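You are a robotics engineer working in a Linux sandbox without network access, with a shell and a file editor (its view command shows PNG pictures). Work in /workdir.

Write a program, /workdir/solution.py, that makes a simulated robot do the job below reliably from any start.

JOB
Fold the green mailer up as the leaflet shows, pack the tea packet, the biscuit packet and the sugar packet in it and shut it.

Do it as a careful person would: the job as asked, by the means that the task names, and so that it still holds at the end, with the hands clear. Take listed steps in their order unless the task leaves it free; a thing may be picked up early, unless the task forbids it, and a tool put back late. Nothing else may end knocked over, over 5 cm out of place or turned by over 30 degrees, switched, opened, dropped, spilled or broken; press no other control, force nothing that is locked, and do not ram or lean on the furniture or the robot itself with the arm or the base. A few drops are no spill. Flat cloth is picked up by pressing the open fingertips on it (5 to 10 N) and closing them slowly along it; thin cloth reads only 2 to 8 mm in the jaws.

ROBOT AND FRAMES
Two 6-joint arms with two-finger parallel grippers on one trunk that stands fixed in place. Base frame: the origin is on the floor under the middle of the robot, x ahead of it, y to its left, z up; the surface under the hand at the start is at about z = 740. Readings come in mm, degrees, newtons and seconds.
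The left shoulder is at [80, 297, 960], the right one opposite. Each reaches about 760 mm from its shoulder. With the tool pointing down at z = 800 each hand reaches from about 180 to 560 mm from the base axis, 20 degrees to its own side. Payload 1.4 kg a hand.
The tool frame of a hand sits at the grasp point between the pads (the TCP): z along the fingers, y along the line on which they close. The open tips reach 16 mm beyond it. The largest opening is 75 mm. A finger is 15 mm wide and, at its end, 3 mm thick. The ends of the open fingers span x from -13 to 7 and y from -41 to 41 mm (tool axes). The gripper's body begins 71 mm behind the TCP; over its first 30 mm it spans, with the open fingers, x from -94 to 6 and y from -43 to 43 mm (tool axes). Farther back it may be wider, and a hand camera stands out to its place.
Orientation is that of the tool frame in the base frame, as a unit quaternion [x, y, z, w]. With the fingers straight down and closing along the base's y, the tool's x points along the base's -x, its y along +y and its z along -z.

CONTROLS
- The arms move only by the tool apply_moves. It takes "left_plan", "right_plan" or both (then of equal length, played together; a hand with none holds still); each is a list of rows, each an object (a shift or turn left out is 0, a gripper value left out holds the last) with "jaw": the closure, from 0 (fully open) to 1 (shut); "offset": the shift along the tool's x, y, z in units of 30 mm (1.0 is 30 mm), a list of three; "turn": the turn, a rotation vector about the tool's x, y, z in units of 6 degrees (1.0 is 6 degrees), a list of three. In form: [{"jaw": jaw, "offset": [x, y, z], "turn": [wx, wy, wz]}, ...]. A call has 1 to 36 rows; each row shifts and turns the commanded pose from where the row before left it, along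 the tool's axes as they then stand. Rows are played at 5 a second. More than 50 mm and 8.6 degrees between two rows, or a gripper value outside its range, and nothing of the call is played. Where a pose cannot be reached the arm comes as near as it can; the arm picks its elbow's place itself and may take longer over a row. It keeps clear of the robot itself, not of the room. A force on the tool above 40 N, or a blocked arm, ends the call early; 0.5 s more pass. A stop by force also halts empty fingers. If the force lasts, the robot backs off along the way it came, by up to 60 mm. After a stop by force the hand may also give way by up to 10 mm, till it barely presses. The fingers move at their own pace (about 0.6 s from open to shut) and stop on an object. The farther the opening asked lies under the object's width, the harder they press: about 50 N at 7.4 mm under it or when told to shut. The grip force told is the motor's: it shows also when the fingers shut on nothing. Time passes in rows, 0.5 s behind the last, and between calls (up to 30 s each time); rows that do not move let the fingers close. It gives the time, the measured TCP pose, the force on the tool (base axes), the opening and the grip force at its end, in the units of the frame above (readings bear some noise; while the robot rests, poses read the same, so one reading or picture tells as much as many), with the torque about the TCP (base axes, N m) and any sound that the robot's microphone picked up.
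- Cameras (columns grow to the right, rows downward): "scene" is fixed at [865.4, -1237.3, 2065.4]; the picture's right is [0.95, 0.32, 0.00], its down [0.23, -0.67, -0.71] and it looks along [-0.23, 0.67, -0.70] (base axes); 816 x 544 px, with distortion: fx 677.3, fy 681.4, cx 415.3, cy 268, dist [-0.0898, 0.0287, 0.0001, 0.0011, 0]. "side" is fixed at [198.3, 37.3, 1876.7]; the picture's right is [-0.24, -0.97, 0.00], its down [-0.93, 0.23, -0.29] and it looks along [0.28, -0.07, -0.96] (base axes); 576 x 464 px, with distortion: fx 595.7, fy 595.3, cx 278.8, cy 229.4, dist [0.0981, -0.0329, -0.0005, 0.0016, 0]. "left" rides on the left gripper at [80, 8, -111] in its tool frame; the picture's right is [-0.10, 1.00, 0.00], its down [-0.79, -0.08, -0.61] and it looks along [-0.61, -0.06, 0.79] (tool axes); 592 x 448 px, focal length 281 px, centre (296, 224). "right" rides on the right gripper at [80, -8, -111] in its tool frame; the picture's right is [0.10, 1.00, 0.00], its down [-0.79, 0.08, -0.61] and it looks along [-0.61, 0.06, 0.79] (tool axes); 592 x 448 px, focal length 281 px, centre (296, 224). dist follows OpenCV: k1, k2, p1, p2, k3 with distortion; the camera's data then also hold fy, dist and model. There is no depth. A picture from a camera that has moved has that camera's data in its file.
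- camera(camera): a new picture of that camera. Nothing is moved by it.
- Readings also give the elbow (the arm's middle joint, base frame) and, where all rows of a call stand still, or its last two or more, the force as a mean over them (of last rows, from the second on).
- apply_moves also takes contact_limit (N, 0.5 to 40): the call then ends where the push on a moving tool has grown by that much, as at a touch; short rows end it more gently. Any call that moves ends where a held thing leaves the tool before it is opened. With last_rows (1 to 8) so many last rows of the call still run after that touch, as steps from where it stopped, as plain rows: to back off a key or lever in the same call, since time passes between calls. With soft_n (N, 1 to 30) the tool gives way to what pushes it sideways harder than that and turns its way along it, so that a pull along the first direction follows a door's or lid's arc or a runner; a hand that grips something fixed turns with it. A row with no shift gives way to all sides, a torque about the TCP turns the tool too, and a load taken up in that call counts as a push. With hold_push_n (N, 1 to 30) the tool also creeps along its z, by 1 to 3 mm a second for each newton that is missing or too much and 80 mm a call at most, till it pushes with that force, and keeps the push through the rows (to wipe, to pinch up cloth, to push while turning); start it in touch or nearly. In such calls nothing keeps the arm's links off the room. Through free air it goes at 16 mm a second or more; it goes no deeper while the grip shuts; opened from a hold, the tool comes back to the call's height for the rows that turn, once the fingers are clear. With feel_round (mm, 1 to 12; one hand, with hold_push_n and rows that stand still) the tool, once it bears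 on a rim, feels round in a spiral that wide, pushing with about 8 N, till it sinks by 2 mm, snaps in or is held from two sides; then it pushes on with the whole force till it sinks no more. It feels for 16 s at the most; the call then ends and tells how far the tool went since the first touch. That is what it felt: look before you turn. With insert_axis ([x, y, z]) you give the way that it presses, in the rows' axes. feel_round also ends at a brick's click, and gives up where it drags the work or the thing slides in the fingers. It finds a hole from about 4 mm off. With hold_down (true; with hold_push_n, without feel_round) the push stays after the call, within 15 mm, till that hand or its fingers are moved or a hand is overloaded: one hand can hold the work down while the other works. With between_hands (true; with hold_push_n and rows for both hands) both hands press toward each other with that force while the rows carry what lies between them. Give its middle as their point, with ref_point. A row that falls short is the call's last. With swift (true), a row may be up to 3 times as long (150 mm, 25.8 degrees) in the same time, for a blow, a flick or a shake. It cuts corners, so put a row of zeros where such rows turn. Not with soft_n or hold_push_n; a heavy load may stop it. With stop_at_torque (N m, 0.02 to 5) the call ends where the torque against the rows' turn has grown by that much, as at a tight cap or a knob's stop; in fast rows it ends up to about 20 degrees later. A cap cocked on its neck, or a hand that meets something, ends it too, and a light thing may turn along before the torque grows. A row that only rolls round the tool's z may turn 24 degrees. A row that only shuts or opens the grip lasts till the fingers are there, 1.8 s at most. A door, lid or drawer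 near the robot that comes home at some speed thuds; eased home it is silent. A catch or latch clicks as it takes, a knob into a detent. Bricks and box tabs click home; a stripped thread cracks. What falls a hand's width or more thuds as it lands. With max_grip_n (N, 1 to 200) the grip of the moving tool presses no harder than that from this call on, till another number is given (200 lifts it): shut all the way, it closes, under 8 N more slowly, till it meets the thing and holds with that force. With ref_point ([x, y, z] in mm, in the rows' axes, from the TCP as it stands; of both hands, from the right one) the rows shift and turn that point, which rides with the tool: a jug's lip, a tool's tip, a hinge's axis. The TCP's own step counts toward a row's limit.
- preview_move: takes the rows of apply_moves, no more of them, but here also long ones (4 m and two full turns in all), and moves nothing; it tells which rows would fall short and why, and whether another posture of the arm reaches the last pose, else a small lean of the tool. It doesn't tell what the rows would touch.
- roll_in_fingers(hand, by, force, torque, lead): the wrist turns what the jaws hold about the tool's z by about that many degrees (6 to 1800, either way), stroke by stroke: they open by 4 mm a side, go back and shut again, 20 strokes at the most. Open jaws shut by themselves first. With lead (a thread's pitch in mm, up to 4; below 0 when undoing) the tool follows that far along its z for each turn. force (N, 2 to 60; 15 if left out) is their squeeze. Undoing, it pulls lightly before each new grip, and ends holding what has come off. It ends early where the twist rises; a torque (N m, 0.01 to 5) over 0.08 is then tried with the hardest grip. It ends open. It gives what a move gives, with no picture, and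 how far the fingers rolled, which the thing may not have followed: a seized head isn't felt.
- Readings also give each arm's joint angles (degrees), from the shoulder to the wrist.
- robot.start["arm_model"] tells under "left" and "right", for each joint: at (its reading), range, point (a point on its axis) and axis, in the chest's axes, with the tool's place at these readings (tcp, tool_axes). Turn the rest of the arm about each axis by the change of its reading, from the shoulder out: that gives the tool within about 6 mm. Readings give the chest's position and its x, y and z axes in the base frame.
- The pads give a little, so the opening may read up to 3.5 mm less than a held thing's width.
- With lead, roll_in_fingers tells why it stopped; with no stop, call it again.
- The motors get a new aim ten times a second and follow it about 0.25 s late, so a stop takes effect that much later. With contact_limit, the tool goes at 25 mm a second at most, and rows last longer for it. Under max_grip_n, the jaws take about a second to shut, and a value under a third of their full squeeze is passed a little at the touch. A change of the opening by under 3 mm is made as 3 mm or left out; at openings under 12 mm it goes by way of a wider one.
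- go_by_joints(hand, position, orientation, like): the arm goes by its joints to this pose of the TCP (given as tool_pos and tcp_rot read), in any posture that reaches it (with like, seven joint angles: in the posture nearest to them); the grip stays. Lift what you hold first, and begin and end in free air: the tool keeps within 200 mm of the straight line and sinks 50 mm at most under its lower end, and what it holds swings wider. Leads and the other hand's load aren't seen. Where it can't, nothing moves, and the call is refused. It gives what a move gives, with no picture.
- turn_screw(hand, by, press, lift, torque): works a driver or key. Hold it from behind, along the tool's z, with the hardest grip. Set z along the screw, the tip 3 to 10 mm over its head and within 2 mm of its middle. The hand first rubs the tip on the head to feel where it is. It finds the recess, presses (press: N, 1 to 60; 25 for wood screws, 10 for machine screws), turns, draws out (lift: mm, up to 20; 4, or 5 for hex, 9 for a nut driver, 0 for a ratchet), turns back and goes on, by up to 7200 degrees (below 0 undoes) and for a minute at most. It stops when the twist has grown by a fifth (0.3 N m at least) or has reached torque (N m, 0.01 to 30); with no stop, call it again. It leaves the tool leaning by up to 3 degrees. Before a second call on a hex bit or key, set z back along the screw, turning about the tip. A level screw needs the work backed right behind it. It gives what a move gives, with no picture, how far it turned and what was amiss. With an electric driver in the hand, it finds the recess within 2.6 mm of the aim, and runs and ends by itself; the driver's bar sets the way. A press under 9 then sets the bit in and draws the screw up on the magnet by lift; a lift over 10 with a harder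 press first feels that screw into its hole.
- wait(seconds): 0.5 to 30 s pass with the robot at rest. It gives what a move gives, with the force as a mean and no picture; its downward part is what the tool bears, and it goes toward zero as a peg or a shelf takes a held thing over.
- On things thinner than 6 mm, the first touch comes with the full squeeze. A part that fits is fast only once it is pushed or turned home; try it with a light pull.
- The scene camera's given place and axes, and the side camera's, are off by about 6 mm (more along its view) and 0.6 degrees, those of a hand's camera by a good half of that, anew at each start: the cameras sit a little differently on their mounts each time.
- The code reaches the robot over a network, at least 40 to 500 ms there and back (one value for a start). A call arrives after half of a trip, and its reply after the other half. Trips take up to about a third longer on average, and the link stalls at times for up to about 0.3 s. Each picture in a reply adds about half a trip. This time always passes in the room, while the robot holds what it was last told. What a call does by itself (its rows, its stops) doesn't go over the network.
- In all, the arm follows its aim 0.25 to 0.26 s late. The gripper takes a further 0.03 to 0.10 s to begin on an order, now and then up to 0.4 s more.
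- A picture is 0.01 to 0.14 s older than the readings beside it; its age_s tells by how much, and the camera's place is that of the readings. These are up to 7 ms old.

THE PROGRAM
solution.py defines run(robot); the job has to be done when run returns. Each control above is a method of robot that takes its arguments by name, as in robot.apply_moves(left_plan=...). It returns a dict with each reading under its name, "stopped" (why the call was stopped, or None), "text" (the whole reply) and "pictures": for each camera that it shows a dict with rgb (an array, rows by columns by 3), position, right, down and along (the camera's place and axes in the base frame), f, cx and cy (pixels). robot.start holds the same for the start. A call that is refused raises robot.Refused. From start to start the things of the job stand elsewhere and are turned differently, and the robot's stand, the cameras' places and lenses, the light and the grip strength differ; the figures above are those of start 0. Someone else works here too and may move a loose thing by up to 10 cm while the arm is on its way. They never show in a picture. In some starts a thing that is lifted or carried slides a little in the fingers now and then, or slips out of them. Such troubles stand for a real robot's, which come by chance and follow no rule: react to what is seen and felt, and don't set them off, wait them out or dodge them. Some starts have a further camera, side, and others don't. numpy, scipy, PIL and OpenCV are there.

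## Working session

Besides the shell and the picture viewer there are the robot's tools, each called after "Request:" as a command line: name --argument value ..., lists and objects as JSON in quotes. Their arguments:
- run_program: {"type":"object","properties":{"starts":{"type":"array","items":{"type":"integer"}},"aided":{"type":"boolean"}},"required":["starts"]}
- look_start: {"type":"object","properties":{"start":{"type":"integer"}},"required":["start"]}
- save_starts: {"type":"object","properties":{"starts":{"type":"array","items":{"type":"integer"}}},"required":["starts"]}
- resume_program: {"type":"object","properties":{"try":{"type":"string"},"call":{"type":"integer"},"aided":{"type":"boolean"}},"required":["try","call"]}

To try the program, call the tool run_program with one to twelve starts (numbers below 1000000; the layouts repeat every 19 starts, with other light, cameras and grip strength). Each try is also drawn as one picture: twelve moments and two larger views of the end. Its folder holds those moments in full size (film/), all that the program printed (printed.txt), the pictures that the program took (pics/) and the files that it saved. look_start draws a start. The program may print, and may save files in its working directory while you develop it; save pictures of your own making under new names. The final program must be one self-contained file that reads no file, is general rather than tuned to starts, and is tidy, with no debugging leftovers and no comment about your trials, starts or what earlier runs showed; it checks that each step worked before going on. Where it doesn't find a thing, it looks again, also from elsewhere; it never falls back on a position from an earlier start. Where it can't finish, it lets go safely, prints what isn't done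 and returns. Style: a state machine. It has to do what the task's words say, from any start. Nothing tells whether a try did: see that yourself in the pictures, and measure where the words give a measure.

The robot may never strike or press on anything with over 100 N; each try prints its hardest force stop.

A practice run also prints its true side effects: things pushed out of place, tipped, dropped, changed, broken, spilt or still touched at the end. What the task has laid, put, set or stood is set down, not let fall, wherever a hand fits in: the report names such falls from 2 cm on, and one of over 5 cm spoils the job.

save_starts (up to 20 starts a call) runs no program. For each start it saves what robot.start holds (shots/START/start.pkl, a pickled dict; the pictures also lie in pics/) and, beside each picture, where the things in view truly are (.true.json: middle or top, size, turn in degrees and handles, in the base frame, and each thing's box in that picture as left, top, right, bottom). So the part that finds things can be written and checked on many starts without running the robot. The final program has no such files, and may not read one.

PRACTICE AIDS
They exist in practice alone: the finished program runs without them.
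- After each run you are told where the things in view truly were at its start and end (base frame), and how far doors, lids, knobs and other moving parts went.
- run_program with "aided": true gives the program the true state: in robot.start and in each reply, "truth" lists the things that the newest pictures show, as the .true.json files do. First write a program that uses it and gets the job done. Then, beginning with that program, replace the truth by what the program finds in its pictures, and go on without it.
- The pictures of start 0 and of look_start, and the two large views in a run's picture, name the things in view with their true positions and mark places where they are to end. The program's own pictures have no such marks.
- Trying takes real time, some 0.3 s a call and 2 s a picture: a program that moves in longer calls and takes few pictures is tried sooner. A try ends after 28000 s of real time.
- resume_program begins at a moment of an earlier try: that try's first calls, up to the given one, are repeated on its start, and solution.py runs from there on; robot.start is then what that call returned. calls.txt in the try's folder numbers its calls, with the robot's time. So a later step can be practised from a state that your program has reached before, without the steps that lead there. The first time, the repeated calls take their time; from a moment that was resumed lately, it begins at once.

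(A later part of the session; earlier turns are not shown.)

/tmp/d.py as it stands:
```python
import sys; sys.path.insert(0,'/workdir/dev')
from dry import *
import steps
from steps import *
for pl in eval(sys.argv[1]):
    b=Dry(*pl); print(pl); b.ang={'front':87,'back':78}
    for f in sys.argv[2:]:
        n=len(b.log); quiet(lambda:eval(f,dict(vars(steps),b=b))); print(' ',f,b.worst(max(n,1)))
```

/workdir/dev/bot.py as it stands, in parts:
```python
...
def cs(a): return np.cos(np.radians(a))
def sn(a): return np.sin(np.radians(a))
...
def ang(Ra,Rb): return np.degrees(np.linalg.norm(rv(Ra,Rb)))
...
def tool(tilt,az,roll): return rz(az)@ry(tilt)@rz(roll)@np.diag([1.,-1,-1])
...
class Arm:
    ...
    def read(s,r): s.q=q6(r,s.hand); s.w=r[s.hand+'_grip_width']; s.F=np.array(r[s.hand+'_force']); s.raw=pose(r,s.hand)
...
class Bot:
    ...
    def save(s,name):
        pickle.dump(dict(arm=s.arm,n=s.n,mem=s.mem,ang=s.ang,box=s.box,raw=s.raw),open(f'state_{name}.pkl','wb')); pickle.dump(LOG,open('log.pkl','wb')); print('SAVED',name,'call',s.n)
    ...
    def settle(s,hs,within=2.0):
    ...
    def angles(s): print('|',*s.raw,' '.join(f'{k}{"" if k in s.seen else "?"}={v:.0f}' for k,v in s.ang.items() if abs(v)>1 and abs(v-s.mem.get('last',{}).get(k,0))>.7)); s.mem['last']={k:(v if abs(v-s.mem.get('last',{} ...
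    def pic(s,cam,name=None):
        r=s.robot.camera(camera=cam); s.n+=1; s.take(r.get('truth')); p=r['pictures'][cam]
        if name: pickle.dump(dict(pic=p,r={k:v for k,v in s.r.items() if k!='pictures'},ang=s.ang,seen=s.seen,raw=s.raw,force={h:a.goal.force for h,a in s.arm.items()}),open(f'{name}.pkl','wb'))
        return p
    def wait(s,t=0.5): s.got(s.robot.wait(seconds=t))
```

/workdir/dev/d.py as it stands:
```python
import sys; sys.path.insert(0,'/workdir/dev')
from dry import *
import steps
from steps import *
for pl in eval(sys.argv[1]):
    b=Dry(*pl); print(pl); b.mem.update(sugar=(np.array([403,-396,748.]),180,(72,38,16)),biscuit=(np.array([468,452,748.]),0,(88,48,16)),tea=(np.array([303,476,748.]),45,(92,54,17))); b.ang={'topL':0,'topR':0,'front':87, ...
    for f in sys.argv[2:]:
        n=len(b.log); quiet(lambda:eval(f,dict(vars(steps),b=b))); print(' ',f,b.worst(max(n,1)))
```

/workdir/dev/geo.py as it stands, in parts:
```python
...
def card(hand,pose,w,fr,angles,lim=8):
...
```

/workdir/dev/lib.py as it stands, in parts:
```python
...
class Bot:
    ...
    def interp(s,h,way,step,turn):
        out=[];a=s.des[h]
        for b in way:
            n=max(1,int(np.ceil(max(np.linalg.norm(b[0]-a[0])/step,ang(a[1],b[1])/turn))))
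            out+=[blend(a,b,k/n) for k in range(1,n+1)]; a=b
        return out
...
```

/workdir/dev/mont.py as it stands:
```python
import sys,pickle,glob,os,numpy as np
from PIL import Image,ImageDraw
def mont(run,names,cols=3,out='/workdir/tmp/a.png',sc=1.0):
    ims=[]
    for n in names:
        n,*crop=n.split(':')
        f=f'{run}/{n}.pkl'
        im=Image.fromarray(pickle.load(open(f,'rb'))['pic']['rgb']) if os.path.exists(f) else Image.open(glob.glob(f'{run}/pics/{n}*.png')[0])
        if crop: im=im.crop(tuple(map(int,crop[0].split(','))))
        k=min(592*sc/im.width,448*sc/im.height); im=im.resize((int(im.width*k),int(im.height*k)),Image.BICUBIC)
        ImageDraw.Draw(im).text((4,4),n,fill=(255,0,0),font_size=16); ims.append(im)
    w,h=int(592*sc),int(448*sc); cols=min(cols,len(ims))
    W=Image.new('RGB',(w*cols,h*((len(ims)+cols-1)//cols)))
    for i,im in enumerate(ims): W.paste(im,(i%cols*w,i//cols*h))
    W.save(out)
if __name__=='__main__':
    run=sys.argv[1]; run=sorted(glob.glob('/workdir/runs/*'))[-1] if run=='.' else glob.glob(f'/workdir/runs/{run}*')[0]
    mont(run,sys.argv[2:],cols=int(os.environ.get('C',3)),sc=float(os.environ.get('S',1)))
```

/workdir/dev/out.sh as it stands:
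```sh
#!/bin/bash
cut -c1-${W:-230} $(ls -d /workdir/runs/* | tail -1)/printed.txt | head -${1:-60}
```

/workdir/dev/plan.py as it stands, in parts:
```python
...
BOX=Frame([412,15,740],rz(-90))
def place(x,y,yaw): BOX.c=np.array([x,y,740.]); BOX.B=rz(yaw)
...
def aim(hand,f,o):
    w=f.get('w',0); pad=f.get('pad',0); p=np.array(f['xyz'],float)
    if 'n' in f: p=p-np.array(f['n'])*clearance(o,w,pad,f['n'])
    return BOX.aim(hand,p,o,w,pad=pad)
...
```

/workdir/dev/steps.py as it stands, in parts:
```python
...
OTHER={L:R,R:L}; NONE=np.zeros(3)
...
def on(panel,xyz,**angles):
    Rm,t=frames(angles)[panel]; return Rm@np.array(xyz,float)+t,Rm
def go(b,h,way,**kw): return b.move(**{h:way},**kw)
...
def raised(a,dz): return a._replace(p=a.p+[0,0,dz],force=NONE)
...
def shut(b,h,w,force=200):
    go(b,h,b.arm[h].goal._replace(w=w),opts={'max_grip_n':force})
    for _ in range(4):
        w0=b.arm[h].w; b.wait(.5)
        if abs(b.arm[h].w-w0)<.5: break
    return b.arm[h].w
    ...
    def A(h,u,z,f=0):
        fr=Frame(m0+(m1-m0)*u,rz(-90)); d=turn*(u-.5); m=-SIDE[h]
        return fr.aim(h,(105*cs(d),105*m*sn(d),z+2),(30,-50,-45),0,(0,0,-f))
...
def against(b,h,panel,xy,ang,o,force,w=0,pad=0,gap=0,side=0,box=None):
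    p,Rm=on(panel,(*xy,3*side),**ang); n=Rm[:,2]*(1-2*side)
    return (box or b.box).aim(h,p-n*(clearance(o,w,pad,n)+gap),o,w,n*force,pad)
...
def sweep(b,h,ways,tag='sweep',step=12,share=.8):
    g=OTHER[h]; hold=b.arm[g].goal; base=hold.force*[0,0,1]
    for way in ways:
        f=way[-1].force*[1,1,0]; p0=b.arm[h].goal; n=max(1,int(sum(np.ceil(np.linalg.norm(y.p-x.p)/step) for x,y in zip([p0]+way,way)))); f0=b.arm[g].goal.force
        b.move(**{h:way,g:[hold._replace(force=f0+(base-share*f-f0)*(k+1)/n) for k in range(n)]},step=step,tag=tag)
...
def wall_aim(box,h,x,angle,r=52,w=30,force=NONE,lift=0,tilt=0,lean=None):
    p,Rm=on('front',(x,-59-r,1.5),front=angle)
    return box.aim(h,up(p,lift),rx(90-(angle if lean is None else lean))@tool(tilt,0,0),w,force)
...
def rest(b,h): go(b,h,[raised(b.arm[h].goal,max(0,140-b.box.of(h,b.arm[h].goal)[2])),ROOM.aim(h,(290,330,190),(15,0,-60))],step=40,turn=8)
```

```bash
cd /workdir; cat > tmp/w2.py <<'EOF'
import sys; sys.path.insert(0,'/workdir/dev')
from plan import *
from steps import wall_aim
BUILT=dict(front=89,back=88,**{k+s:90 for k in ('fear','bear','outer','top','inner') for s in 'LR'})
for x in (380,405):
  place(x,0,-90)
  for roll in (0,180):
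    for tilt in (60,70,80,90):
        for xyz,w in (((40,52,138),24),((125,45,135),0)):
            a=BOX.aim('right',xyz,(tilt,0,roll),w); q,m=ik('right',a.p,a.R)
            print(x,roll,tilt,xyz,round(m),q.round(0),geo.card('right',a[:2],a.w,(BOX.c,BOX.B),dict(BUILT,lid=-3,wingR=162 if w else 25),15))
EOF
python3 tmp/w2.py
```

```text
380 0 60 (40, 52, 138) 33 [ 19.  26. 107.  18.  35. -56.] {'lid': (np.float64(-1.5), 'f-0'), 'tuck': (np.float64(-1.5), 'f-2'), 'wingR': (np.float64(-1.5), 'f-1')}
380 0 60 (125, 45, 135) 29 [  6.  25. 107.  37.  31. -78.] {'wingR': (np.float64(-1.5), 'f-0')}
380 0 70 (40, 52, 138) 23 [ 16.  27. 114.   2.  25. -51.] {'lid': (np.float64(-1.5), 'f-0'), 'tuck': (np.float64(-1.5), 'f-2'), 'wingR': (np.float64(-1.5), 'f-1')}
380 0 70 (125, 45, 135) 18 [  3.  28. 109.  34.  20. -81.] {'wingR': (np.float64(-1.5), 'f-0')}
380 0 80 (40, 52, 138) 15 [ 13.  31. 121. -25.  17. -36.] {'lid': (np.float64(-1.5), 'f-0'), 'tuck': (np.float64(-0.9), 'f-1'), 'wingR': (np.float64(-1.5), 'f-1')}
380 0 80 (125, 45, 135) 8 [  1.  33. 110.  34.  10. -86.] {'wingR': (np.float64(-1.5), 'f+0')}
380 0 90 (40, 52, 138) 9 [ 12.  43. 126. -79.  12.  -0.] {'lid': (np.float64(-1.5), 'f-0'), 'tuck': (np.float64(8.3), 'f-1'), 'wingR': (np.float64(-1.5), 'f-1')}
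380 0 90 (125, 45, 135) -62 [  -1.   61.   85.  124.    1. -180.] {'wingR': (np.float64(-1.5), 'f+0')}
380 180 60 (40, 52, 138) 5 [ 12.  36. 112.  12.  32. 113.] {'lid': (np.float64(-1.5), 'f+0'), 'wingR': (np.float64(-1.5), 'f+1')}
380 180 60 (125, 45, 135) 28 [ -1.  37. 109.  35.  30.  89.] {'wingR': (np.float64(-1.5), 'f+0')}
380 180 70 (40, 52, 138) -2 [ 11.  40. 116.  -4.  23. 120.] {'lid': (np.float64(-1.5), 'f+0'), 'wingR': (np.float64(-1.5), 'f+1')}
380 180 70 (125, 45, 135) 18 [ -2.  43. 108.  34.  20.  85.] {'wingR': (np.float64(-1.5), 'f+0')}
380 180 80 (40, 52, 138) -21 [ 11.  47. 121. -35.  15. 139.] {'lid': (np.float64(-1.5), 'f+0'), 'outerR': (np.float64(13.3), 'f-2'), 'topR': (np.float64(13.7), 'f-2'), 'wingR': (np.float64(-1.5), 'f+1')}
380 180 80 (125, 45, 135) 8 [ -2.  49. 106.  35.  10.  80.] {'wingR': (np.float64(-1.5), 'f+0')}
380 180 90 (40, 52, 138) -62 [ 12.  63. 119. -92.  12. 180.] {'back': (np.float64(3.7), 'f+2'), 'lid': (np.float64(-1.5), 'f+1'), 'outerR': (np.float64(-0.7), 'f-2'), 'topR': (np.float64(-0.0), 'f-2'), 'innerR': (np.float64(4.9), 'f-2'), 'bearR': (np.float64(3.4), 'f-2'), 'wingR': (np.float64(-1.5), 'f+1')}
380 180 90 (125, 45, 135) -28 [ -1.  76.  77. 116.   1.   0.] {'table': (np.float64(-9.5), 'j5'), 'wingR': (np.float64(-1.5), 'f-0')}
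405 0 60 (40, 52, 138) 32 [ 17.  31.  99.  22.  34. -58.] {'lid': (np.float64(-1.5), 'f-0'), 'tuck': (np.float64(-1.5), 'f-2'), 'wingR': (np.float64(-1.5), 'f-1')}
405 0 60 (125, 45, 135) 29 [  6.  30. 100.  40.  31. -78.] {'wingR': (np.float64(-1.5), 'f-0')}
405 0 70 (40, 52, 138) 23 [ 15.  32. 106.   7.  25. -52.] {'lid': (np.float64(-1.5), 'f-0'), 'tuck': (np.float64(-1.5), 'f-2'), 'wingR': (np.float64(-1.5), 'f-1')}
405 0 70 (125, 45, 135) 18 [  3.  33. 102.  37.  20. -82.] {'wingR': (np.float64(-1.5), 'f-0')}
405 0 80 (40, 52, 138) 14 [ 13.  35. 114. -20.  16. -38.] {'lid': (np.float64(-1.5), 'f-0'), 'tuck': (np.float64(-0.9), 'f-1'), 'wingR': (np.float64(-1.5), 'f-1')}
405 0 80 (125, 45, 135) 8 [  1.  37. 102.  37.  10. -87.] {'wingR': (np.float64(-1.5), 'f+0')}
405 0 90 (40, 52, 138) 9 [ 11.  46. 119. -75.  11.  -0.] {'lid': (np.float64(-1.5), 'f-0'), 'tuck': (np.float64(8.3), 'f-1'), 'wingR': (np.float64(-1.5), 'f-1')}
405 0 90 (125, 45, 135) -62 [  -1.   66.   74.  130.    1. -180.] {'wingR': (np.float64(-1.5), 'f+0')}
405 180 60 (40, 52, 138) 6 [ 11.  40. 104.  17.  32. 112.] {'lid': (np.float64(-1.5), 'f+0'), 'wingR': (np.float64(-1.5), 'f+1')}
405 180 60 (125, 45, 135) 28 [ -1.  41. 101.  39.  30.  89.] {'wingR': (np.float64(-1.5), 'f+0')}
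405 180 70 (40, 52, 138) -1 [ 11.  43. 108.   1.  23. 119.] {'lid': (np.float64(-1.5), 'f+0'), 'wingR': (np.float64(-1.5), 'f+1')}
405 180 70 (125, 45, 135) 18 [ -2.  47. 100.  37.  20.  85.] {'wingR': (np.float64(-1.5), 'f+0')}
405 180 80 (40, 52, 138) -19 [ 11.  49. 113. -28.  14. 137.] {'lid': (np.float64(-1.5), 'f+0'), 'outerR': (np.float64(13.3), 'f-2'), 'topR': (np.float64(13.7), 'f-2'), 'wingR': (np.float64(-1.5), 'f+1')}
405 180 80 (125, 45, 135) 8 [-2. 53. 98. 39. 10. 80.] {'wingR': (np.float64(-1.5), 'f+0')}
405 180 90 (40, 52, 138) -62 [ 11.  64. 113. -87.  11. 180.] {'back': (np.float64(3.7), 'f+2'), 'lid': (np.float64(-1.5), 'f+1'), 'outerR': (np.float64(-0.7), 'f-2'), 'topR': (np.float64(-0.0), 'f-2'), 'innerR': (np.float64(4.9), 'f-2'), 'bearR': (np.float64(3.4), 'f-2'), 'wingR': (np.float64(-1.5), 'f+1')}
405 180 90 (125, 45, 135) -35 [ -1.  80.  67. 123.   1.   0.] {'table': (np.float64(-9.5), 'j5'), 'wingR': (np.float64(-1.5), 'f-0')}
```

```bash
cd /workdir; cat >> dev/steps.py <<'EOF'
WING=((0,58,0,.3),(10,58,0,1.6),(22,58,0,2.8),(40,60,0,2.6),(58,62,20,2.3),(75,64,56,2.2),(92,66,68,2.2),(108,68,68,2.2),(124,70,62,2.2),(138,70,48,1.8))
def hold_front(b,g,x=40,down=14):
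    box=b.box; t=b.ang.get('front',89); A=lambda **k:wall_aim(box,g,x,t,lean=90,r=50,tilt=38,**k)
    go(b,g,A(w=32,lift=60),step=40,turn=8); b.settle(g,3); go(b,g,A(w=32),step=15,tag='straddle',hold=1)
    print(shut(b,g,0,50)); go(b,g,A(w=0,force=(0,0,-down))); return A
def let_go(b,g,w=32,lift=60):
    a=b.arm[g].goal._replace(force=NONE); go(b,g,a); shut(b,g,w); go(b,g,raised(a._replace(w=w),lift),step=30)
def wing(b,h,top=162,wait=3):
    g=OTHER[h]; lid=b.ang['lid']; back=b.ang['back']; go(b,h,b.box.aim(h,(200,70,170),(50,0,0)),step=40,turn=8)
    hold_front(b,g); box=b.box; name='wing'+h[0].upper()
    def S(t,tilt,w,f,gap=0,x=130):
        return against(b,h,'wingR',(x,190),dict(back=back+np.interp(f*cs(t),(0,2.5),(0,91-back)),lid=lid+2.5*f*cs(t),wingR=t),(tilt,0,0),f,w,1,gap,box=box)
    go(b,h,[S(0,58,0,0,14,175),S(0,58,0,0,14)],step=25,tag='behind'); b.settle(h,3)
    sweep(b,h,[[S(*k) for k in WING[i:j]] for i,j in ((0,3),(3,5),(5,7),(7,10))],step=9); b.pic('scene','w'+h)
    P=lambda x,t:box.aim(h,on('lid',(x,190,1.5+(82-x)*sn(t)/-cs(t)/2),back=back,lid=lid)[0],(70,0,0),3+(82-x)*sn(t)/-cs(t))
    go(b,h,[P(44,142),P(41,150),P(40,top)],step=3,hold=3,tag='pinch'); b.pic('scene','pinch'+h); b.wait(wait); b.angles()
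    go(b,h,[P(41,148),S(135,70,52,.8),S(120,70,66,.3),S(100,68,68,0),S(85,66,68,0),S(85,66,68,0,50)],step=12,tag='ease'); b.pic('scene','rest'+h); b.angles()
    let_go(b,g)
def tuck_aim(box,h,t,lid,back,w=0,r=38,x=45,tilt=38,out=0,push=0):
    p,Rm=on('tuck',(x,246.5+r+out,1.5),back=back,lid=lid,tuck=t); d=on('lid',(0,0,0),back=back,lid=lid)[1][:,1]
    return box.aim(h,p,rx(back+lid+t-90)@tool(tilt,0,0),w,-push*d)
def tuck(b,h=R,top=105,wait=8):
    box=b.box; lid=b.ang['lid']; back=b.ang['back']; A=lambda t,l,**k:tuck_aim(box,h,t,l,back,**k)
    go(b,h,[box.aim(h,(170,30,250),(38,0,0),44),A(0,lid,w=44,out=50)],step=35,turn=8); b.settle(h,3); go(b,h,A(0,lid,w=44),step=15,tag='straddle',hold=1)
    print(shut(b,h,0,40))
    for ts in ((0,8,16,24),(36,48,60),(75,90,top)): go(b,h,[A(t,lid+np.interp(t,(0,24,60),(3,15,8)),push=5) for t in ts],step=10,turn=4,tag='fold')
    b.pic('scene','tuck'); b.wait(wait); b.angles()
    go(b,h,[A(t,lid+3,push=2) for t in (90,75,60)],tag='ease'); shut(b,h,30); go(b,h,A(60,lid+3,w=30,out=55),step=20,tag='out'); b.pic('scene','tuck2'); b.angles()
EOF
sed -i "s/b.ang={'topL':0/b.ang={'lid':-9,'topL':0/" dev/d.py
python3 dev/d.py "[(411,-2,-88),(390,10,-95)]" "(rest(b,L),rest(b,R))" "wing(b,R)" "wing(b,L)" "rest(b,L)" "tuck(b)"
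```

```text
(411, -2, -88)
  (rest(b,L),rest(b,R)) joint 15@1go:9  board 99@1go:9  leaf 99@1go:9  hands 99@1go:9  dp 2@1go:9  
  wing(b,R) joint 15@2go:9  board 99@2go:9  leaf 80@7behind  hands 93@12pinch  dp 65@6go:9  
  wing(b,L) joint 17@17go:9  board 99@17go:9  leaf 99@17go:9  hands 96@27pinch  dp 63@21go:9  
  rest(b,L) joint 18@32go:9  board 99@32go:9  leaf 99@32go:9  hands 99@32go:9  dp 10@32go:9  
  tuck(b) joint -101@33go:9  board 34@38fold  leaf 99@33go:9  hands 99@33go:9  dp 100@38fold  
(390, 10, -95)
  (rest(b,L),rest(b,R)) joint 15@1go:9  board 99@1go:9  leaf 99@1go:9  hands 99@1go:9  dp 2@1go:9  
  wing(b,R) joint 19@3go:9  board 99@2go:9  leaf 99@2go:9  hands 93@12pinch  dp 59@6go:9  
  wing(b,L) joint 3@17go:9  board 89@26sweep  leaf 99@17go:9  hands 96@27pinch  dp 67@21go:9  
  rest(b,L) joint 16@32go:9  board 99@32go:9  leaf 99@32go:9  hands 99@32go:9  dp 10@32go:9  
  tuck(b) joint -65@33go:9  board 8@38fold  leaf 99@33go:9  hands 99@33go:9  dp 102@38fold  
```

```bash
cd /workdir; cat > tmp/w3.py <<'EOF'
import sys; sys.path.insert(0,'/workdir/dev')
from plan import *
from steps import *
BUILT=dict(front=89,back=88,wingL=95,wingR=95,**{k+s:90 for k in ('fear','bear','outer','top','inner') for s in 'LR'})
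for x in (400,):
  place(x,0,-90)
  for tilt in (38,50,60,70):
    for t,l,out,w in ((0,-9,50,44),(0,-9,0,44),(24,6,0,3),(60,0,0,3),(105,0,0,3)):
            a=tuck_aim(BOX,'right',t,l,88,w=w,tilt=tilt,out=out); q,m=ik('right',a.p,a.R)
            print(x,tilt,t,out,round(m),q.round(0),{k:(float(v[0]),v[1]) for k,v in geo.card('right',a[:2],a.w,(BOX.c,BOX.B),dict(BUILT,lid=l,tuck=t),15).items() if k!='tuck'})
EOF
python3 tmp/w3.py
```

```text
400 38 0 50 -51 [ 21.  58.  14. 102.  51. -64.] {}
400 38 0 0 -25 [ 21.  62.  14.  98.  51. -63.] {}
400 38 24 0 57 [ 31.   6. 110.  21.  70. -61.] {}
400 38 60 0 34 [ 38.   1. 141. -27.  86. -71.] {}
400 38 105 0 -34 [  41.   53.  148. -122.   93.  -99.] {'wingR': (-1.0, 'f+1')}
400 50 0 50 -29 [ 17.  59.  14.  97.  40. -63.] {}
400 50 0 0 9 [ 17.  50.  41.  79.  40. -63.] {}
400 50 24 0 54 [ 25.   5. 116.  12.  56. -63.] {}
400 50 60 0 31 [ 31.   2. 144. -34.  67. -73.] {}
400 50 105 0 -32 [  33.   51.  150. -120.   73.  -97.] {'wingR': (-1.3, 'f+1')}
400 60 0 50 5 [ 14.  51.  34.  82.  30. -61.] {}
400 60 0 0 24 [ 15.  43.  59.  64.  30. -60.] {}
400 60 24 0 41 [ 21.   6. 121.   3.  43. -63.] {}
400 60 60 0 31 [ 24.   5. 144. -40.  52. -74.] {}
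400 60 105 0 -29 [  26.   49.  150. -117.   56.  -97.] {'wingR': (-1.4, 'f+1')}
400 70 0 50 19 [ 12.  41.  58.  60.  21. -55.] {}
400 70 0 0 19 [ 12.  38.  73.  46.  21. -54.] {}
400 70 24 0 30 [ 17.   9. 124.  -8.  32. -61.] {}
400 70 60 0 32 [ 19.  11. 143. -47.  38. -73.] {}
400 70 105 0 -23 [  20.   47.  147. -111.   40.  -97.] {'wingR': (-1.4, 'f+1')}
```

```bash
cd /workdir; python3 - <<'EOF'
s=open('/workdir/dev/steps.py').read()
s=s[:s.index('def tuck_aim')]
s+='''def tuck_aim(box,h,t,lid,back,w=0,r=38,x=50,tilt=56,out=0,push=0):
    p,Rm=on('tuck',(x+out*sn(tilt),246.5+r+out*cs(tilt),1.5),back=back,lid=lid,tuck=t); d=on('lid',(0,0,0),back=back,lid=lid)[1][:,1]
    return box.aim(h,p,rx(back+lid+t-90)@tool(tilt,0,0),w,-push*d)
def tuck(b,h=R,top=82,wait=10):
    box=b.box; lid=b.ang['lid']; back=b.ang['back']; A=lambda t,l,**k:tuck_aim(box,h,t,l,back,**k)
    go(b,h,[box.aim(h,(200,40,200),(56,0,0),50),A(0,lid,w=50,out=55,r=20,tilt=66)],step=35,turn=8); b.settle(h,3); go(b,h,A(0,lid,w=50),step=15,tag='straddle',hold=1)
    print(shut(b,h,0,40))
    for ts in ((0,8,16,24),(36,48,60),(70,top)): go(b,h,[A(t,lid+np.interp(t,(0,24,60),(3,15,7)),push=5) for t in ts],step=10,turn=4,tag='fold')
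    b.pic('scene','tuck'); b.wait(wait); b.angles()
    go(b,h,[A(t,lid+3,push=2) for t in (68,55,45)],tag='ease'); shut(b,h,30); go(b,h,A(45,lid+3,w=30,out=60),step=20,tag='out'); b.pic('scene','tuck2'); b.angles()
def close(b,h=R,x=10,r=42):
    box=b.box; back=90; t0=b.ang['tuck']; l0=b.ang['lid']+b.ang['back']-90
    def S(lid,t,lean,w,tn,tl,gap=0):
        ang=dict(back=back,lid=lid,tuck=t); a=against(b,h,'tuck',(x,246.5+r),ang,rx(lean)@tool(np.interp(lid,(0,35),(48,36)),0,0),tn/r,w,1,gap,box=box)
        along=on('tuck',(0,0,0),**ang)[1][:,1]; return a._replace(force=a.force+box.B@along*(tl-tn/r*(r+114.5*cs(t)))/(114.5*sn(t)))
    go(b,h,[S(l0,t0,20,70,0,0,30)._replace(p=S(l0,t0,20,70,0,0,30).p+box.B@[-SIDE[h]*60,0,0]),S(l0,t0,20,70,0,0,20)],step=30,turn=8); b.settle(h,3)
    go(b,h,S(l0,t0,20,70,0,0),tag='on tuck')
    for ks in (((l0+3,55,18,70,60,40),(l0+7,70,15,70,110,80)),((6,85,10,70,140,150),(16,100,5,70,140,220)),((28,110,0,62,140,160),)): go(b,h,[S(*k) for k in ks],step=7,tag='fold'); b.pic('scene',f'c{ks[-1][1]}')
    def W(lid,t,f=1.5,opening=0):
        p,Rl=on('lid',(x,246.5-r,0),back=back,lid=lid); q=on('tuck',(x,246.5+r,0),back=back,lid=lid,tuck=t)[0]; lean=lid+t/2-90
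        return box.aim(h,p,rx(lean)@tool(36,0,0),opening or np.linalg.norm(p-q),f*Rl[:,2]-Rl[:,1],-1)
    go(b,h,W(34,112),step=5,hold=2,tag='wedge'); b.pic('scene','c1')
    for lid in (48,58,66): go(b,h,W(lid,112),step=6,tag='lower'); b.pic('scene',f'l{lid}')
    go(b,h,W(68,112,opening=72),hold=2,tag='open'); b.pic('scene','c2')
    P=lambda lid,f:box.aim(h,on('lid',(x,246.5-r,-2),back=back,lid=lid)[0],rx(30)@tool(36,0,0),72,(0,0,-f),-1)
    go(b,h,[P(72,2),P(80,3),P(90,4),P(90,10)],step=6,tag='shut'); b.pic('scene','c3'); b.wait(30); b.angles()
    go(b,h,[P(90,0),raised(P(90,0),70)],tag='off'); b.wait(3); b.pic('scene','c4'); b.angles()
'''
open('/workdir/dev/steps.py','w').write(s)
EOF
sed -i "s/b.ang={'lid':-9/b.ang={'tuck':42,'lid':-9/" dev/d.py
python3 dev/d.py "[(411,-2,-88),(390,10,-95),(425,-10,-85)]" "(rest(b,L),rest(b,R))" "tuck(b)" "close(b)"
```

```text
(411, -2, -88)
  (rest(b,L),rest(b,R)) joint 15@1go:9  board 99@1go:9  leaf 99@1go:9  hands 99@1go:9  dp 2@1go:9  
  tuck(b) joint -38@3straddle  board 88@7fold  leaf 80@2go:9  hands 99@2go:9  dp 50@2go:9  
  close(b) joint 33@21shut  board 74@21shut  leaf 99@11go:9  hands 99@11go:9  dp 69@21shut  
(390, 10, -95)
  (rest(b,L),rest(b,R)) joint 15@1go:9  board 99@1go:9  leaf 99@1go:9  hands 99@1go:9  dp 2@1go:9  
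  tuck(b) joint 18@2go:9  board 81@7fold  leaf 99@2go:9  hands 99@2go:9  dp 47@6fold  
  close(b) joint 33@21shut  board 53@21shut  leaf 99@11go:9  hands 99@11go:9  dp 68@21shut  
(425, -10, -85)
  (rest(b,L),rest(b,R)) joint 15@1go:9  board 99@1go:9  leaf 99@1go:9  hands 99@1go:9  dp 2@1go:9  
  tuck(b) joint -61@4go:9  board 97@7fold  leaf 50@2go:9  hands 99@2go:9  dp 69@2go:9  
  close(b) joint 24@11go:9  board 85@21shut  leaf 99@11go:9  hands 99@11go:9  dp 70@21shut  
```

```bash
cd /workdir; python3 - <<'EOF'
s=open('/workdir/dev/steps.py').read()
s=s.replace("x=50,tilt=56,out=0,push=0","x=50,tilt=60,out=0,push=0").replace("rx(back+lid+t-90)@tool(tilt,0,0),w,-push*d","rx(max(5,back+lid+t-90))@tool(tilt,0,0),w,-push*d")
s=s.replace("[box.aim(h,(200,40,200),(56,0,0),50),A(0,lid,w=50,out=55,r=20,tilt=66)]","[box.aim(h,(200,40,200),rx(10)@tool(60,0,0),50),A(0,lid,w=50,out=55,r=20)]")
s=s.replace("    print(shut(b,h,0,40))\n    for ts in ((0,8,16,24)","    go(b,h,A(0,lid+8,w=20)); print(shut(b,h,0,40))\n    for ts in ((3,9,16,24)").replace("(0,24,60),(3,15,7)","(0,24,60),(9,15,7)")
open('/workdir/dev/steps.py','w').write(s)
EOF
python3 dev/d.py "[(411,-2,-88),(390,10,-95),(425,-10,-85)]" "(rest(b,L),rest(b,R))" "tuck(b)"
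cat > solution.py <<'EOF'
import sys; sys.path.insert(0,'/workdir/dev')
from steps import *
def run(robot):
    b=Bot(robot,('062','p'))
    wing(b,R); b.save('wr'); wing(b,L); rest(b,L); b.save('w'); tuck(b); b.save('t')
EOF
```

```text
(411, -2, -88)
  (rest(b,L),rest(b,R)) joint 15@1go:9  board 99@1go:9  leaf 99@1go:9  hands 99@1go:9  dp 2@1go:9  
  tuck(b) joint 13@2go:9  board 94@8fold  leaf 99@2go:9  hands 99@2go:9  dp 45@7fold  
(390, 10, -95)
  (rest(b,L),rest(b,R)) joint 15@1go:9  board 99@1go:9  leaf 99@1go:9  hands 99@1go:9  dp 2@1go:9  
  tuck(b) joint 20@2go:9  board 77@8fold  leaf 99@2go:9  hands 99@2go:9  dp 46@7fold  
(425, -10, -85)
  (rest(b,L),rest(b,R)) joint 15@1go:9  board 99@1go:9  leaf 99@1go:9  hands 99@1go:9  dp 2@1go:9  
  tuck(b) joint 3@2go:9  board 99@2go:9  leaf 99@2go:9  hands 99@2go:9  dp 45@7fold  
```

Request:
resume_program --try "062_start12" --call 329 --aided true

```text
start 12: the program crashed; ended at 714 s after 31 calls; force stops 0; side effects: none; picture: runs/063_start12/film.png
truly, at the start (base frame, mm): green mailer middle [408.0, 50.0, 741.0], turned -90.0 degrees; tea packet middle [303.0, 476.0, 748.0], turned 45.0 degrees; green mailer inside top [412.0, 50.0, 743.0], turned -90.0 degrees; biscuit packet middle [433.0, 354.0, 748.0], turned -27.0 degrees; sugar packet middle [297.0, -202.0, 748.0], turned -116.0 degrees; green mailer right front ear middle [314.0, -67.0, 741.0], turned to -0.0 degrees (shut 90.0, open 0.0); green mailer front wall middle [313.0, 49.0, 741.0], turned to -0.0 degrees (shut 90.0, open 0.0); green mailer right outer wall middle [408.0, -80.0, 741.0], turned to -0.0 degrees (shut 90.0, open 0.0); green mailer left inner wall middle [407.0, 259.0, 741.0], turned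 to 0.0 degrees (shut 90.0, open 0.0); green mailer right wall top middle [408.0, -120.0, 741.0], turned to 0.0 degrees (shut 90.0, open 0.0); green mailer left wall top middle [407.0, 220.0, 741.0], turned to 0.0 degrees (shut 90.0, open 0.0); green mailer left front ear middle [313.0, 166.0, 741.0], turned to -0.0 degrees (shut 90.0, open 0.0); green mailer right inner wall middle [408.0, -159.0, 741.0], turned to 0.0 degrees (shut 90.0, open 0.0); green mailer left outer wall middle [407.0, 180.0, 741.0], turned to -0.0 degrees (shut 90.0, open 0.0); green mailer right back ear middle [502.0, -66.0, 741.0], turned to 0.0 degrees (shut 90.0, open 0.0); green mailer back wall middle [503.0, 50.0, 741.0], turned to -0.0 degrees (shut 90.0, open 0.0)
truly, at the end (base frame, mm): green mailer middle [347.0, 90.0, 741.0], turned -130.0 degrees; tea packet middle [350.0, 83.0, 751.0], turned -40.0 degrees; green mailer inside top [350.0, 88.0, 743.0], turned -130.0 degrees; biscuit packet middle [350.0, 80.0, 768.0], turned -37.0 degrees; green mailer right outer wall middle [287.0, 19.0, 778.0], turned to 89.6 degrees (shut 90.0, open 0.0); green mailer right inner wall middle [292.0, 24.0, 779.0], turned to 90.0 degrees (shut 90.0, open 0.0); green mailer right lid wing middle [313.0, -22.0, 871.0], turned to 18.8 degrees (shut 90.0, open 0.0); green mailer back wall middle [392.0, 53.0, 778.0], turned to 91.0 degrees (shut 90.0, open 0.0); green mailer left lid wing middle [460.0, 138.0, 872.0], turned to -1.2 degrees (shut 90.0, open 0.0); green mailer lid middle [389.0, 55.0, 872.0], turned to 1.7 degrees (shut 90.0, open 0.0); green mailer left wall top middle [405.0, 159.0, 815.0], turned to 78.0 degrees (shut 90.0, open 0.0); green mailer front wall middle [302.0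, 128.0, 778.0], turned to 90.4 degrees (shut 90.0, open 0.0); green mailer left outer wall middle [408.0, 162.0, 778.0], turned to 89.7 degrees (shut 90.0, open 0.0); green mailer left inner wall middle [403.0, 157.0, 780.0], turned to 101.4 degrees (shut 90.0, open 0.0); green mailer left front ear middle [381.0, 180.0, 776.0], turned to 89.5 degrees (shut 90.0, open 0.0); green mailer tuck flap middle [386.0, 58.0, 962.0], turned to -0.9 degrees (shut 90.0, open 0.0)
truly, parts that move: green mailer right front ear turns from 90 (shut) to 0 (open) degrees: -0 at the start, -0 to 89.5 on the way, 89.5 at the end; green mailer front wall turns from 90 (shut) to 0 (open) degrees: -0 at the start, -0 to 91 on the way, 90.4 at the end; green mailer right outer wall turns from 90 (shut) to 0 (open) degrees: -0 at the start, -0 to 89.6 on the way, 89.6 at the end; green mailer left inner wall turns from 90 (shut) to 0 (open) degrees: 0 at the start, 0 to 101.4 on the way, 101.4 at the end; green mailer right wall top turns from 90 (shut) to 0 (open) degrees: 0 at the start, 0 to 89.5 on the way, 89.4 at the end; green mailer left wall top turns from 90 (shut) to 0 (open) degrees: 0 at the start, 0 to 78.1 on the way, 78 at the end; green mailer left front ear turns from 90 (shut) to 0 (open) degrees: -0 at the start, -0 to 89.6 on the way, 89.5 at the end; green mailer right inner wall turns from 90 (shut) to 0 (open) degrees: 0 at the start, 0 to 90 on the way, 90 at the end
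7.4  78.3 139.8] e[ 8.3 13.6  1.1] F[2.7 1.  2.1] w48 342 sweep l at[ 34.8 -58.5  50.1] e[-3.3  2.9 -1.4] F[ 1.5  1.3 14.1] w2 | [414.0, -3.0, 742.0] -88.0 1 wingR=22
344 pinch r at[ 46.7  71.2 134.2] e[5.7 7.5 1.4] F[ 3.2 -4.4  0.7] w17 | [414.0, -3.0, 742.0] -88.0 0 front=90 lid=7
| [414.0, -3.0, 742.0] -88.0 0 
  ! the left forearm leant on something, up to 5 N
347 ease r at[131.4  78.5 139.4] e[ 1.7 -1.   0.4] F[-1.5 -3.7  0.6] w69 | [406.0, -10.0, 742.0] -92.0 0 lid=2 wingR=19
| [406.0, -10.0, 742.0] -92.0 0 
SAVED wr call 352
355 straddle r at[106.3  89.3  52.2] e[0.4 0.8 0.7] F[ 0.3 -0.1  2.6] w32 | [348.0, 90.0, 741.0] -130.0 0 lid=5 wingR=23
0.0
IK! left -1 [   0.1   50.6   55.5   89.5   39.5 -109.2]
IK! left -14 [   0.3   60.5   39.6  102.4   40.2 -117.6]
IK! left -32 [   0.7   75.    13.8  120.1   41.4 -125.5]
IK! left -36 [   1.2   76.9   13.8  124.    43.2 -132.8]
IK! left -52 [   1.8   78.5   13.8  127.5   45.3 -139.4]
IK! left -67 [   2.4   80.1   13.8  130.5   47.8 -145.4]
IK! left -55 [   4.4   79.7   13.8  129.6   46.4 -143.5]
IK! left -43 [   6.4   79.3   13.8  128.5   45.1 -141.4]
  ! left hand out of reach, approached as far as the arm can: row 10 (row 10: joint 4, 6 at its end (1 is at the shoulder); short by 20.0 mm and 3.0 degre
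  halt left [239.5 139.7 111.6] [ 1.2 -1.6  0.6] [-0.03, 0.07, 0.03] 0.0
  halt right [147.4  85.4  18.5] [ 0.6 -0.5  1.3] [0.08, 0.0, 0.0] 0.0
Traceback (most recent call last):
  File "solution.py", line 5, in run
    wing(b,R); b.save('wr'); wing(b,L); rest(b,L); b.save('w'); tuck(b); b.save('t')
                             ~~~~^^^^^
  File "/workdir/dev/steps.py", line 280, in wing
    go(b,h,[S(0,58,0,0,14,175),S(0,58,0,0,14)],step=25,tag='behind'); b.settle(h,3)
    ~~^^^^^^^^^^^^^^^^^^^^^^^^^^^^^^^^^^^^^^^^^^^^^^^^^^^^^^^^^^^^^^
  File "/workdir/dev/steps.py", line 9, in go
    def go(b,h,way,**kw): return b.move(**{h:way},**kw)
                                 ~~~~~~^^^^^^^^^^^^^^^^
  File "/workdir/dev/bot.py", line 115, in move
    if not(again and why and ('passed its limit' in why or 'left the tool' in why)): raise Halt(why or 'out of reach')
                                                                                     ^^^^^^^^^^^^^^^^^^^^^^^^^^^^^^^^^
bot.Halt: out of reach
```

```bash
cd /workdir; W=250 dev/out.sh 14; C=3 S=0.8 python3 dev/mont.py . wright:330,100,660,350 pinchright:330,100,660,350 restright:330,100,660,350; ls runs/063_start12/film
```

```text
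   settle l [ 6.7 -3.9  0.6]
   settle l [ 5.3 -4.   1.2]
334 straddle l at[ 39.3 -55.9  50.4] e[-0.7  3.4 -1.1] F[-0.2  0.5  1.6] w32 | [412.0, -5.0, 741.0] -88.0 0 
2.4
338 behind r at[128.7  85.9 128.9] e[-1.3 -1.4  0.3] F[ 1.7  4.  -0.2] w0 | [415.0, -4.0, 742.0] -88.0 0 
339 sweep r at[126.3  46.1 131.1] e[-1.   0.  -1.8] F[ 2.7  6.  -0.7] w0 339 sweep l at[ 38.8 -57.2  49.9] e[-1.3  5.1 -1.6] F[ 1.8 -4.4 14.5] w2 | [415.0, -5.0, 743.0] -88.0 1 front=91 back=91 lid=2 wingR=13
340 sweep r at[118.1  42.5 128. ] e[ 6.9  4.2 -8.1] F[3.5 2.1 2. ] w19 340 sweep l at[ 37.6 -57.8  50.2] e[-2.4  3.5 -1.3] F[ 1.7 -2.9 13.3] w2 | [414.0, -5.0, 743.0] -88.0 1 lid=8 wingR=27
341 sweep r at[ 98.1  71.7 138.3] e[13.3 14.4 -1.7] F[ 4.  -1.   0.5] w68 341 sweep l at[ 35.8 -58.8  50.4] e[-3.3  2.5 -1.1] F[ 1.1 -0.9 12.1] w2 | [414.0, -4.0, 743.0] -88.0 1 wingR=37
342 sweep r at[ 57.4  78.3 139.8] e[ 8.3 13.6  1.1] F[2.7 1.  2.1] w48 342 sweep l at[ 34.8 -58.5  50.1] e[-3.3  2.9 -1.4] F[ 1.5  1.3 14.1] w2 | [414.0, -3.0, 742.0] -88.0 1 wingR=22
344 pinch r at[ 46.7  71.2 134.2] e[5.7 7.5 1.4] F[ 3.2 -4.4  0.7] w17 | [414.0, -3.0, 742.0] -88.0 0 front=90 lid=7
| [414.0, -3.0, 742.0] -88.0 0 
  ! the left forearm leant on something, up to 5 N
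347 ease r at[131.4  78.5 139.4] e[ 1.7 -1.   0.4] F[-1.5 -3.7  0.6] w69 | [406.0, -10.0, 742.0] -92.0 0 lid=2 wingR=19
| [406.0, -10.0, 742.0] -92.0 0 
00_565s.png
01_599s.png
02_599s.png
03_630s.png
04_660s.png
05_660s.png
06_684s.png
07_684s.png
08_688s.png
09_695s.png
10_695s.png
11_714s.png
```

View /workdir/tmp/a.png

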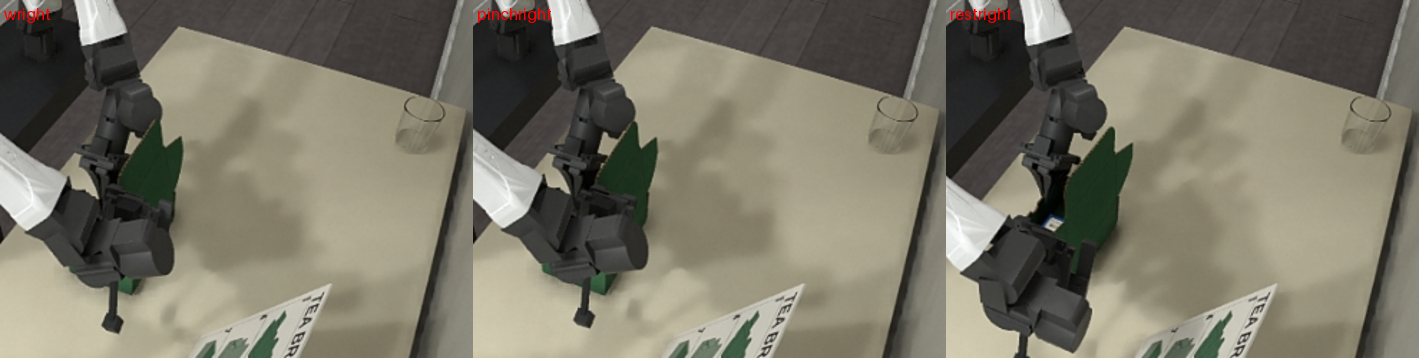

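```bash
cd /workdir; python3 - <<'EOF'
s=open('/workdir/dev/steps.py').read()
s=s.replace("WING=((0,58,0,.3),(10,58,0,1.6),(22,58,0,2.8),(40,60,0,2.6),(58,62,20,2.3),(75,64,56,2.2),(92,66,68,2.2),(108,68,68,2.2),(124,70,62,2.2),(138,70,48,1.8))",
"WING=((0,58,0,.5),(10,58,0,2),(24,58,0,3.6),(42,60,0,3.4),(60,62,0,3),(77,64,40,2.8),(93,66,68,2.6),(108,68,68,2.6),(124,70,62,2.4),(138,70,48,2))")
s=s.replace("def S(t,tilt,w,f,gap=0,x=130):\n        return against(b,h,'wingR',(x,190),dict(back=back+np.interp(f*cs(t),(0,2.5),(0,91-back)),lid=lid+2.5*f*cs(t),wingR=t)",
"def S(t,tilt,w,f,gap=0,x=None):\n        return against(b,h,'wingR',(x or np.interp(t,(60,124),(135,130)),186),dict(back=back+np.interp(f*cs(t),(0,2.5),(0,91-back)),lid=lid+4.5*f*cs(t)+np.interp(t,(24,60,138),(0,4,2)),wingR=t)")
s=s.replace("for i,j in ((0,3),(3,5),(5,7),(7,10))],step=9); b.pic('scene','w'+h)","for i,j in ((0,3),(3,4),(4,5),(5,7),(7,10))],step=9); b.pic('scene','w'+h)")
open('/workdir/dev/steps.py','w').write(s)
EOF
cat > solution.py <<'EOF'
import sys; sys.path.insert(0,'/workdir/dev')
from steps import *
def run(robot):
    b=Bot(robot,('062','p')); print(b.ang)
    wing(b,R); b.save('wr')
    if b.ang['wingR']>80: wing(b,L); rest(b,L); b.save('w'); tuck(b); b.save('t')
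EOF
```

```text
(no output)
```

Request:
resume_program --try "062_start12" --call 329 --aided true

```text
start 12: the program ran to its end; ended at 782 s after 64 calls; force stops 0; side effects: none; picture: runs/064_start12/film.png
truly, at the start (base frame, mm): green mailer middle [408.0, 50.0, 741.0], turned -90.0 degrees; tea packet middle [303.0, 476.0, 748.0], turned 45.0 degrees; green mailer inside top [412.0, 50.0, 743.0], turned -90.0 degrees; biscuit packet middle [433.0, 354.0, 748.0], turned -27.0 degrees; sugar packet middle [297.0, -202.0, 748.0], turned -116.0 degrees; green mailer right front ear middle [314.0, -67.0, 741.0], turned to -0.0 degrees (shut 90.0, open 0.0); green mailer front wall middle [313.0, 49.0, 741.0], turned to -0.0 degrees (shut 90.0, open 0.0); green mailer right outer wall middle [408.0, -80.0, 741.0], turned to -0.0 degrees (shut 90.0, open 0.0); green mailer left inner wall middle [407.0, 259.0, 741.0], turned to 0.0 degrees (shut 90.0, open 0.0); green mailer right wall top middle [408.0, -120.0, 741.0], turned to 0.0 degrees (shut 90.0, open 0.0); green mailer left wall top middle [407.0, 220.0, 741.0], turned to 0.0 degrees (shut 90.0, open 0.0); green mailer left front ear middle [313.0, 166.0, 741.0], turned to -0.0 degrees (shut 90.0, open 0.0); green mailer right inner wall middle [408.0, -159.0, 741.0], turned to 0.0 degrees (shut 90.0, open 0.0); green mailer left outer wall middle [407.0, 180.0, 741.0], turned to -0.0 degrees (shut 90.0, open 0.0); green mailer right back ear middle [502.0, -66.0, 741.0], turned to 0.0 degrees (shut 90.0, open 0.0); green mailer back wall middle [503.0, 50.0, 741.0], turned to -0.0 degrees (shut 90.0, open 0.0)
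truly, at the end (base frame, mm): green mailer middle [416.0, -1.0, 741.0], turned -88.0 degrees; tea packet middle [420.0, 2.0, 751.0], turned 0.0 degrees; green mailer inside top [420.0, -1.0, 743.0], turned -88.0 degrees; biscuit packet middle [421.0, -1.0, 768.0], turned 3.0 degrees; sugar packet middle [417.0, -3.0, 784.0], turned -177.0 degrees; green mailer right lid wing middle [448.0, -80.0, 871.0], turned to 95.3 degrees (shut 90.0, open 0.0); green mailer tuck flap middle [446.0, 0.0, 950.0], turned to 49.0 degrees (shut 90.0, open 0.0); green mailer right wall top middle [418.0, -92.0, 815.0], turned to 89.2 degrees (shut 90.0, open 0.0); green mailer lid middle [473.0, 0.0, 872.0], turned to 1.9 degrees (shut 90.0, open 0.0); green mailer right outer wall middle [419.0, -95.0, 778.0], turned to 89.6 degrees (shut 90.0, open 0.0); green mailer right inner wall middle [418.0, -88.0, 779.0], turned to 90.2 degrees (shut 90.0, open 0.0); green mailer front wall middle [357.0, -3.0, 778.0], turned to 90.1 degrees (shut 90.0, open 0.0); green mailer left lid wing middle [457.0, 106.0, 871.0], turned to 27.4 degrees (shut 90.0, open 0.0); green mailer back wall middle [475.0, 0.0, 778.0], turned to 89.8 degrees (shut 90.0, open 0.0); green mailer left wall top middle [413.0, 89.0, 815.0], turned to 77.3 degrees (shut 90.0, open 0.0); green mailer left front ear middle [380.0, 88.0, 777.0], turned to 89.5 degrees (shut 90.0, open 0.0)
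truly, parts that move: green mailer right front ear turns from 90 (shut) to 0 (open) degrees: -0 at the start, -0 to -0 on the way, -0 at the end; green mailer front wall turns from 90 (shut) to 0 (open) degrees: -0 at the start, -0 to 90.9 on the way, 90.1 at the end; green mailer right outer wall turns from 90 (shut) to 0 (open) degrees: -0 at the start, -0 to 89.6 on the way, 89.6 at the end; green mailer left inner wall turns from 90 (shut) to 0 (open) degrees: 0 at the start, 0 to 102 on the way, 102 at the end; green mailer right wall top turns from 90 (shut) to 0 (open) degrees: 0 at the start, 0 to 89.5 on the way, 89.2 at the end; green mailer left wall top turns from 90 (shut) to 0 (open) degrees: 0 at the start, 0 to 78.1 on the way, 77.3 at the end; green mailer left front ear turns from 90 (shut) to 0 (open) degrees: -0 at the start, -0 to 89.5 on the way, 89.5 at the end; green mailer right inner wall turns from 90 (shut) to 0 (open) degrees: 0 at the start, 0 to 90.2 on the way, 90.2 at the end
0.7  1.7] w32 | [415.0, -3.0, 741.0] -88.0 0 
2.4
361 behind l at[134.8  81.6 124.8] e[-0.2  2.  -3.1] F[ 1.   4.3 -0.9] w0 | [415.0, -3.0, 741.0] -87.0 0 back=89
   settle l [ 2.  -0.1 -3.1]
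363 sweep l at[128.2  26.7 118.9] e[-3.7 -0.9 -3.3] F[ 1.   4.5 -0.1] w0 363 sweep r at[ 41.5 -58.2  48.9] e[ 0.4 -0.1 -2.6] F[ 2.9 -4.7 13.1] w2 | [414.0, -3.0, 742.0] -87.0 0 back=91 wingL=32 lid=9
364 sweep l at[119.8  15.2 116.8] e[-3.6  0.2 -2.9] F[2.  4.4 0.1] w0 364 sweep r at[ 40.7 -59.5  49.3] e[-1.4 -1.3 -2.2] F[ 1.9 -1.7 12.4] w2 | [414.0, -2.0, 742.0] -87.0 0 wingL=47
365 sweep l at[107.7   5.3 117.2] e[-4.  -2.3 -3. ] F[ 2.6  3.3 -1.3] w0 365 sweep r at[ 40.5 -59.6  49.4] e[-1.5 -1.4 -2.1] F[ 3.  -1.4 13.1] w2 | [414.0, -2.0, 742.0] -87.0 0 wingL=66 lid=5
366 sweep l at[ 76.1  42.  128.9] e[-7.7 -1.   0.9] F[ 0.5 -2.7  0.5] w68 366 sweep r at[ 39.  -60.   49.4] e[-2.  -0.9 -2.1] F[ 2.3 -1.8 12.6] w2 | [415.0, -3.0, 741.0] -87.0 0 topL=78 wingL=32
367 sweep l at[ 48.5  64.9 135.1] e[0.2 8.5 3. ] F[ 1.1 -2.8  1. ] w48 367 sweep r at[ 38.8 -59.6  49.6] e[-2.2 -0.4 -1.9] F[ 2.4 -1.  14.3] w2 | [415.0, -3.0, 741.0] -87.0 0 back=90 wingL=29
369 pinch l at[ 48.9  55.1 132.6] e[ 6.   2.2 -0.1] F[ 3.6 -4.8  2.5] w33 | [416.0, -4.0, 741.0] -89.0 0 innerL=102 wingL=27 lid=5
| [416.0, -4.0, 741.0] -89.0 0 
372 ease l at[140.9  45.  125.7] e[-1.8  1.7 -1.7] F[-2.5 -4.2  0.7] w69 | [416.0, -4.0, 741.0] -88.0 0 lid=2
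| [416.0, -4.0, 741.0] -88.0 0 
SAVED w call 378
380 straddle r at[ 50.1  56.8 223.4] e[ 0.1  0.7 -3.6] F[0.6 0.1 1.2] w49 | [416.0, -3.0, 741.0] -88.0 0 
2.4
384 fold r at[ 48.4   7.2 217.8] e[-0.7  3.2  4.4] F[1.  1.6 6. ] w2 | [415.0, -4.0, 741.0] -88.0 0 lid=13 tuck=27
385 fold r at[ 49.    6.9 203.3] e[-0.2 -1.   1.3] F[ 0.7 -0.8  6.1] w2 | [415.0, -4.0, 741.0] -87.0 0 lid=7 tuck=61
IK! right 0 [ 24.3  26.4 155.6 -88.3  52.2 -87.2]
IK! right -6 [ 24.3  30.2 155.5 -94.   52.3 -88.7]
IK! right -11 [ 24.4  34.1 155.2 -99.4  52.4 -90.1]
386 fold r at[ 50.3  14.5 183.5] e[-1.7  9.6 -4.2] F[ 3.3 -0.  18.4] w3 | [416.0, -1.0, 745.0] -88.0 4 tuck=87
| [417.0, -1.0, 745.0] -88.0 3 
IK! right -11 [ 24.4  34.1 155.2 -99.4  52.4 -90.1]
IK! right -3 [ 24.1  28.4 155.1 -90.8  52.1 -87.9]
389 ease r at[ 51.4  24.6 215.5] e[-0.7  1.4  2. ] F[-2.7  0.6  0.2] w2 | [415.0, -1.0, 741.0] -88.0 0 lid=3 tuck=48
392 out r at[103.8  -0.7 231.4] e[-0.2 -0.1 -1.7] F[-0.8  3.1  0.6] w30 | [416.0, -1.0, 741.0] -88.0 0 lid=2 tuck=49
| [416.0, -1.0, 741.0] -88.0 0 
SAVED t call 393
```

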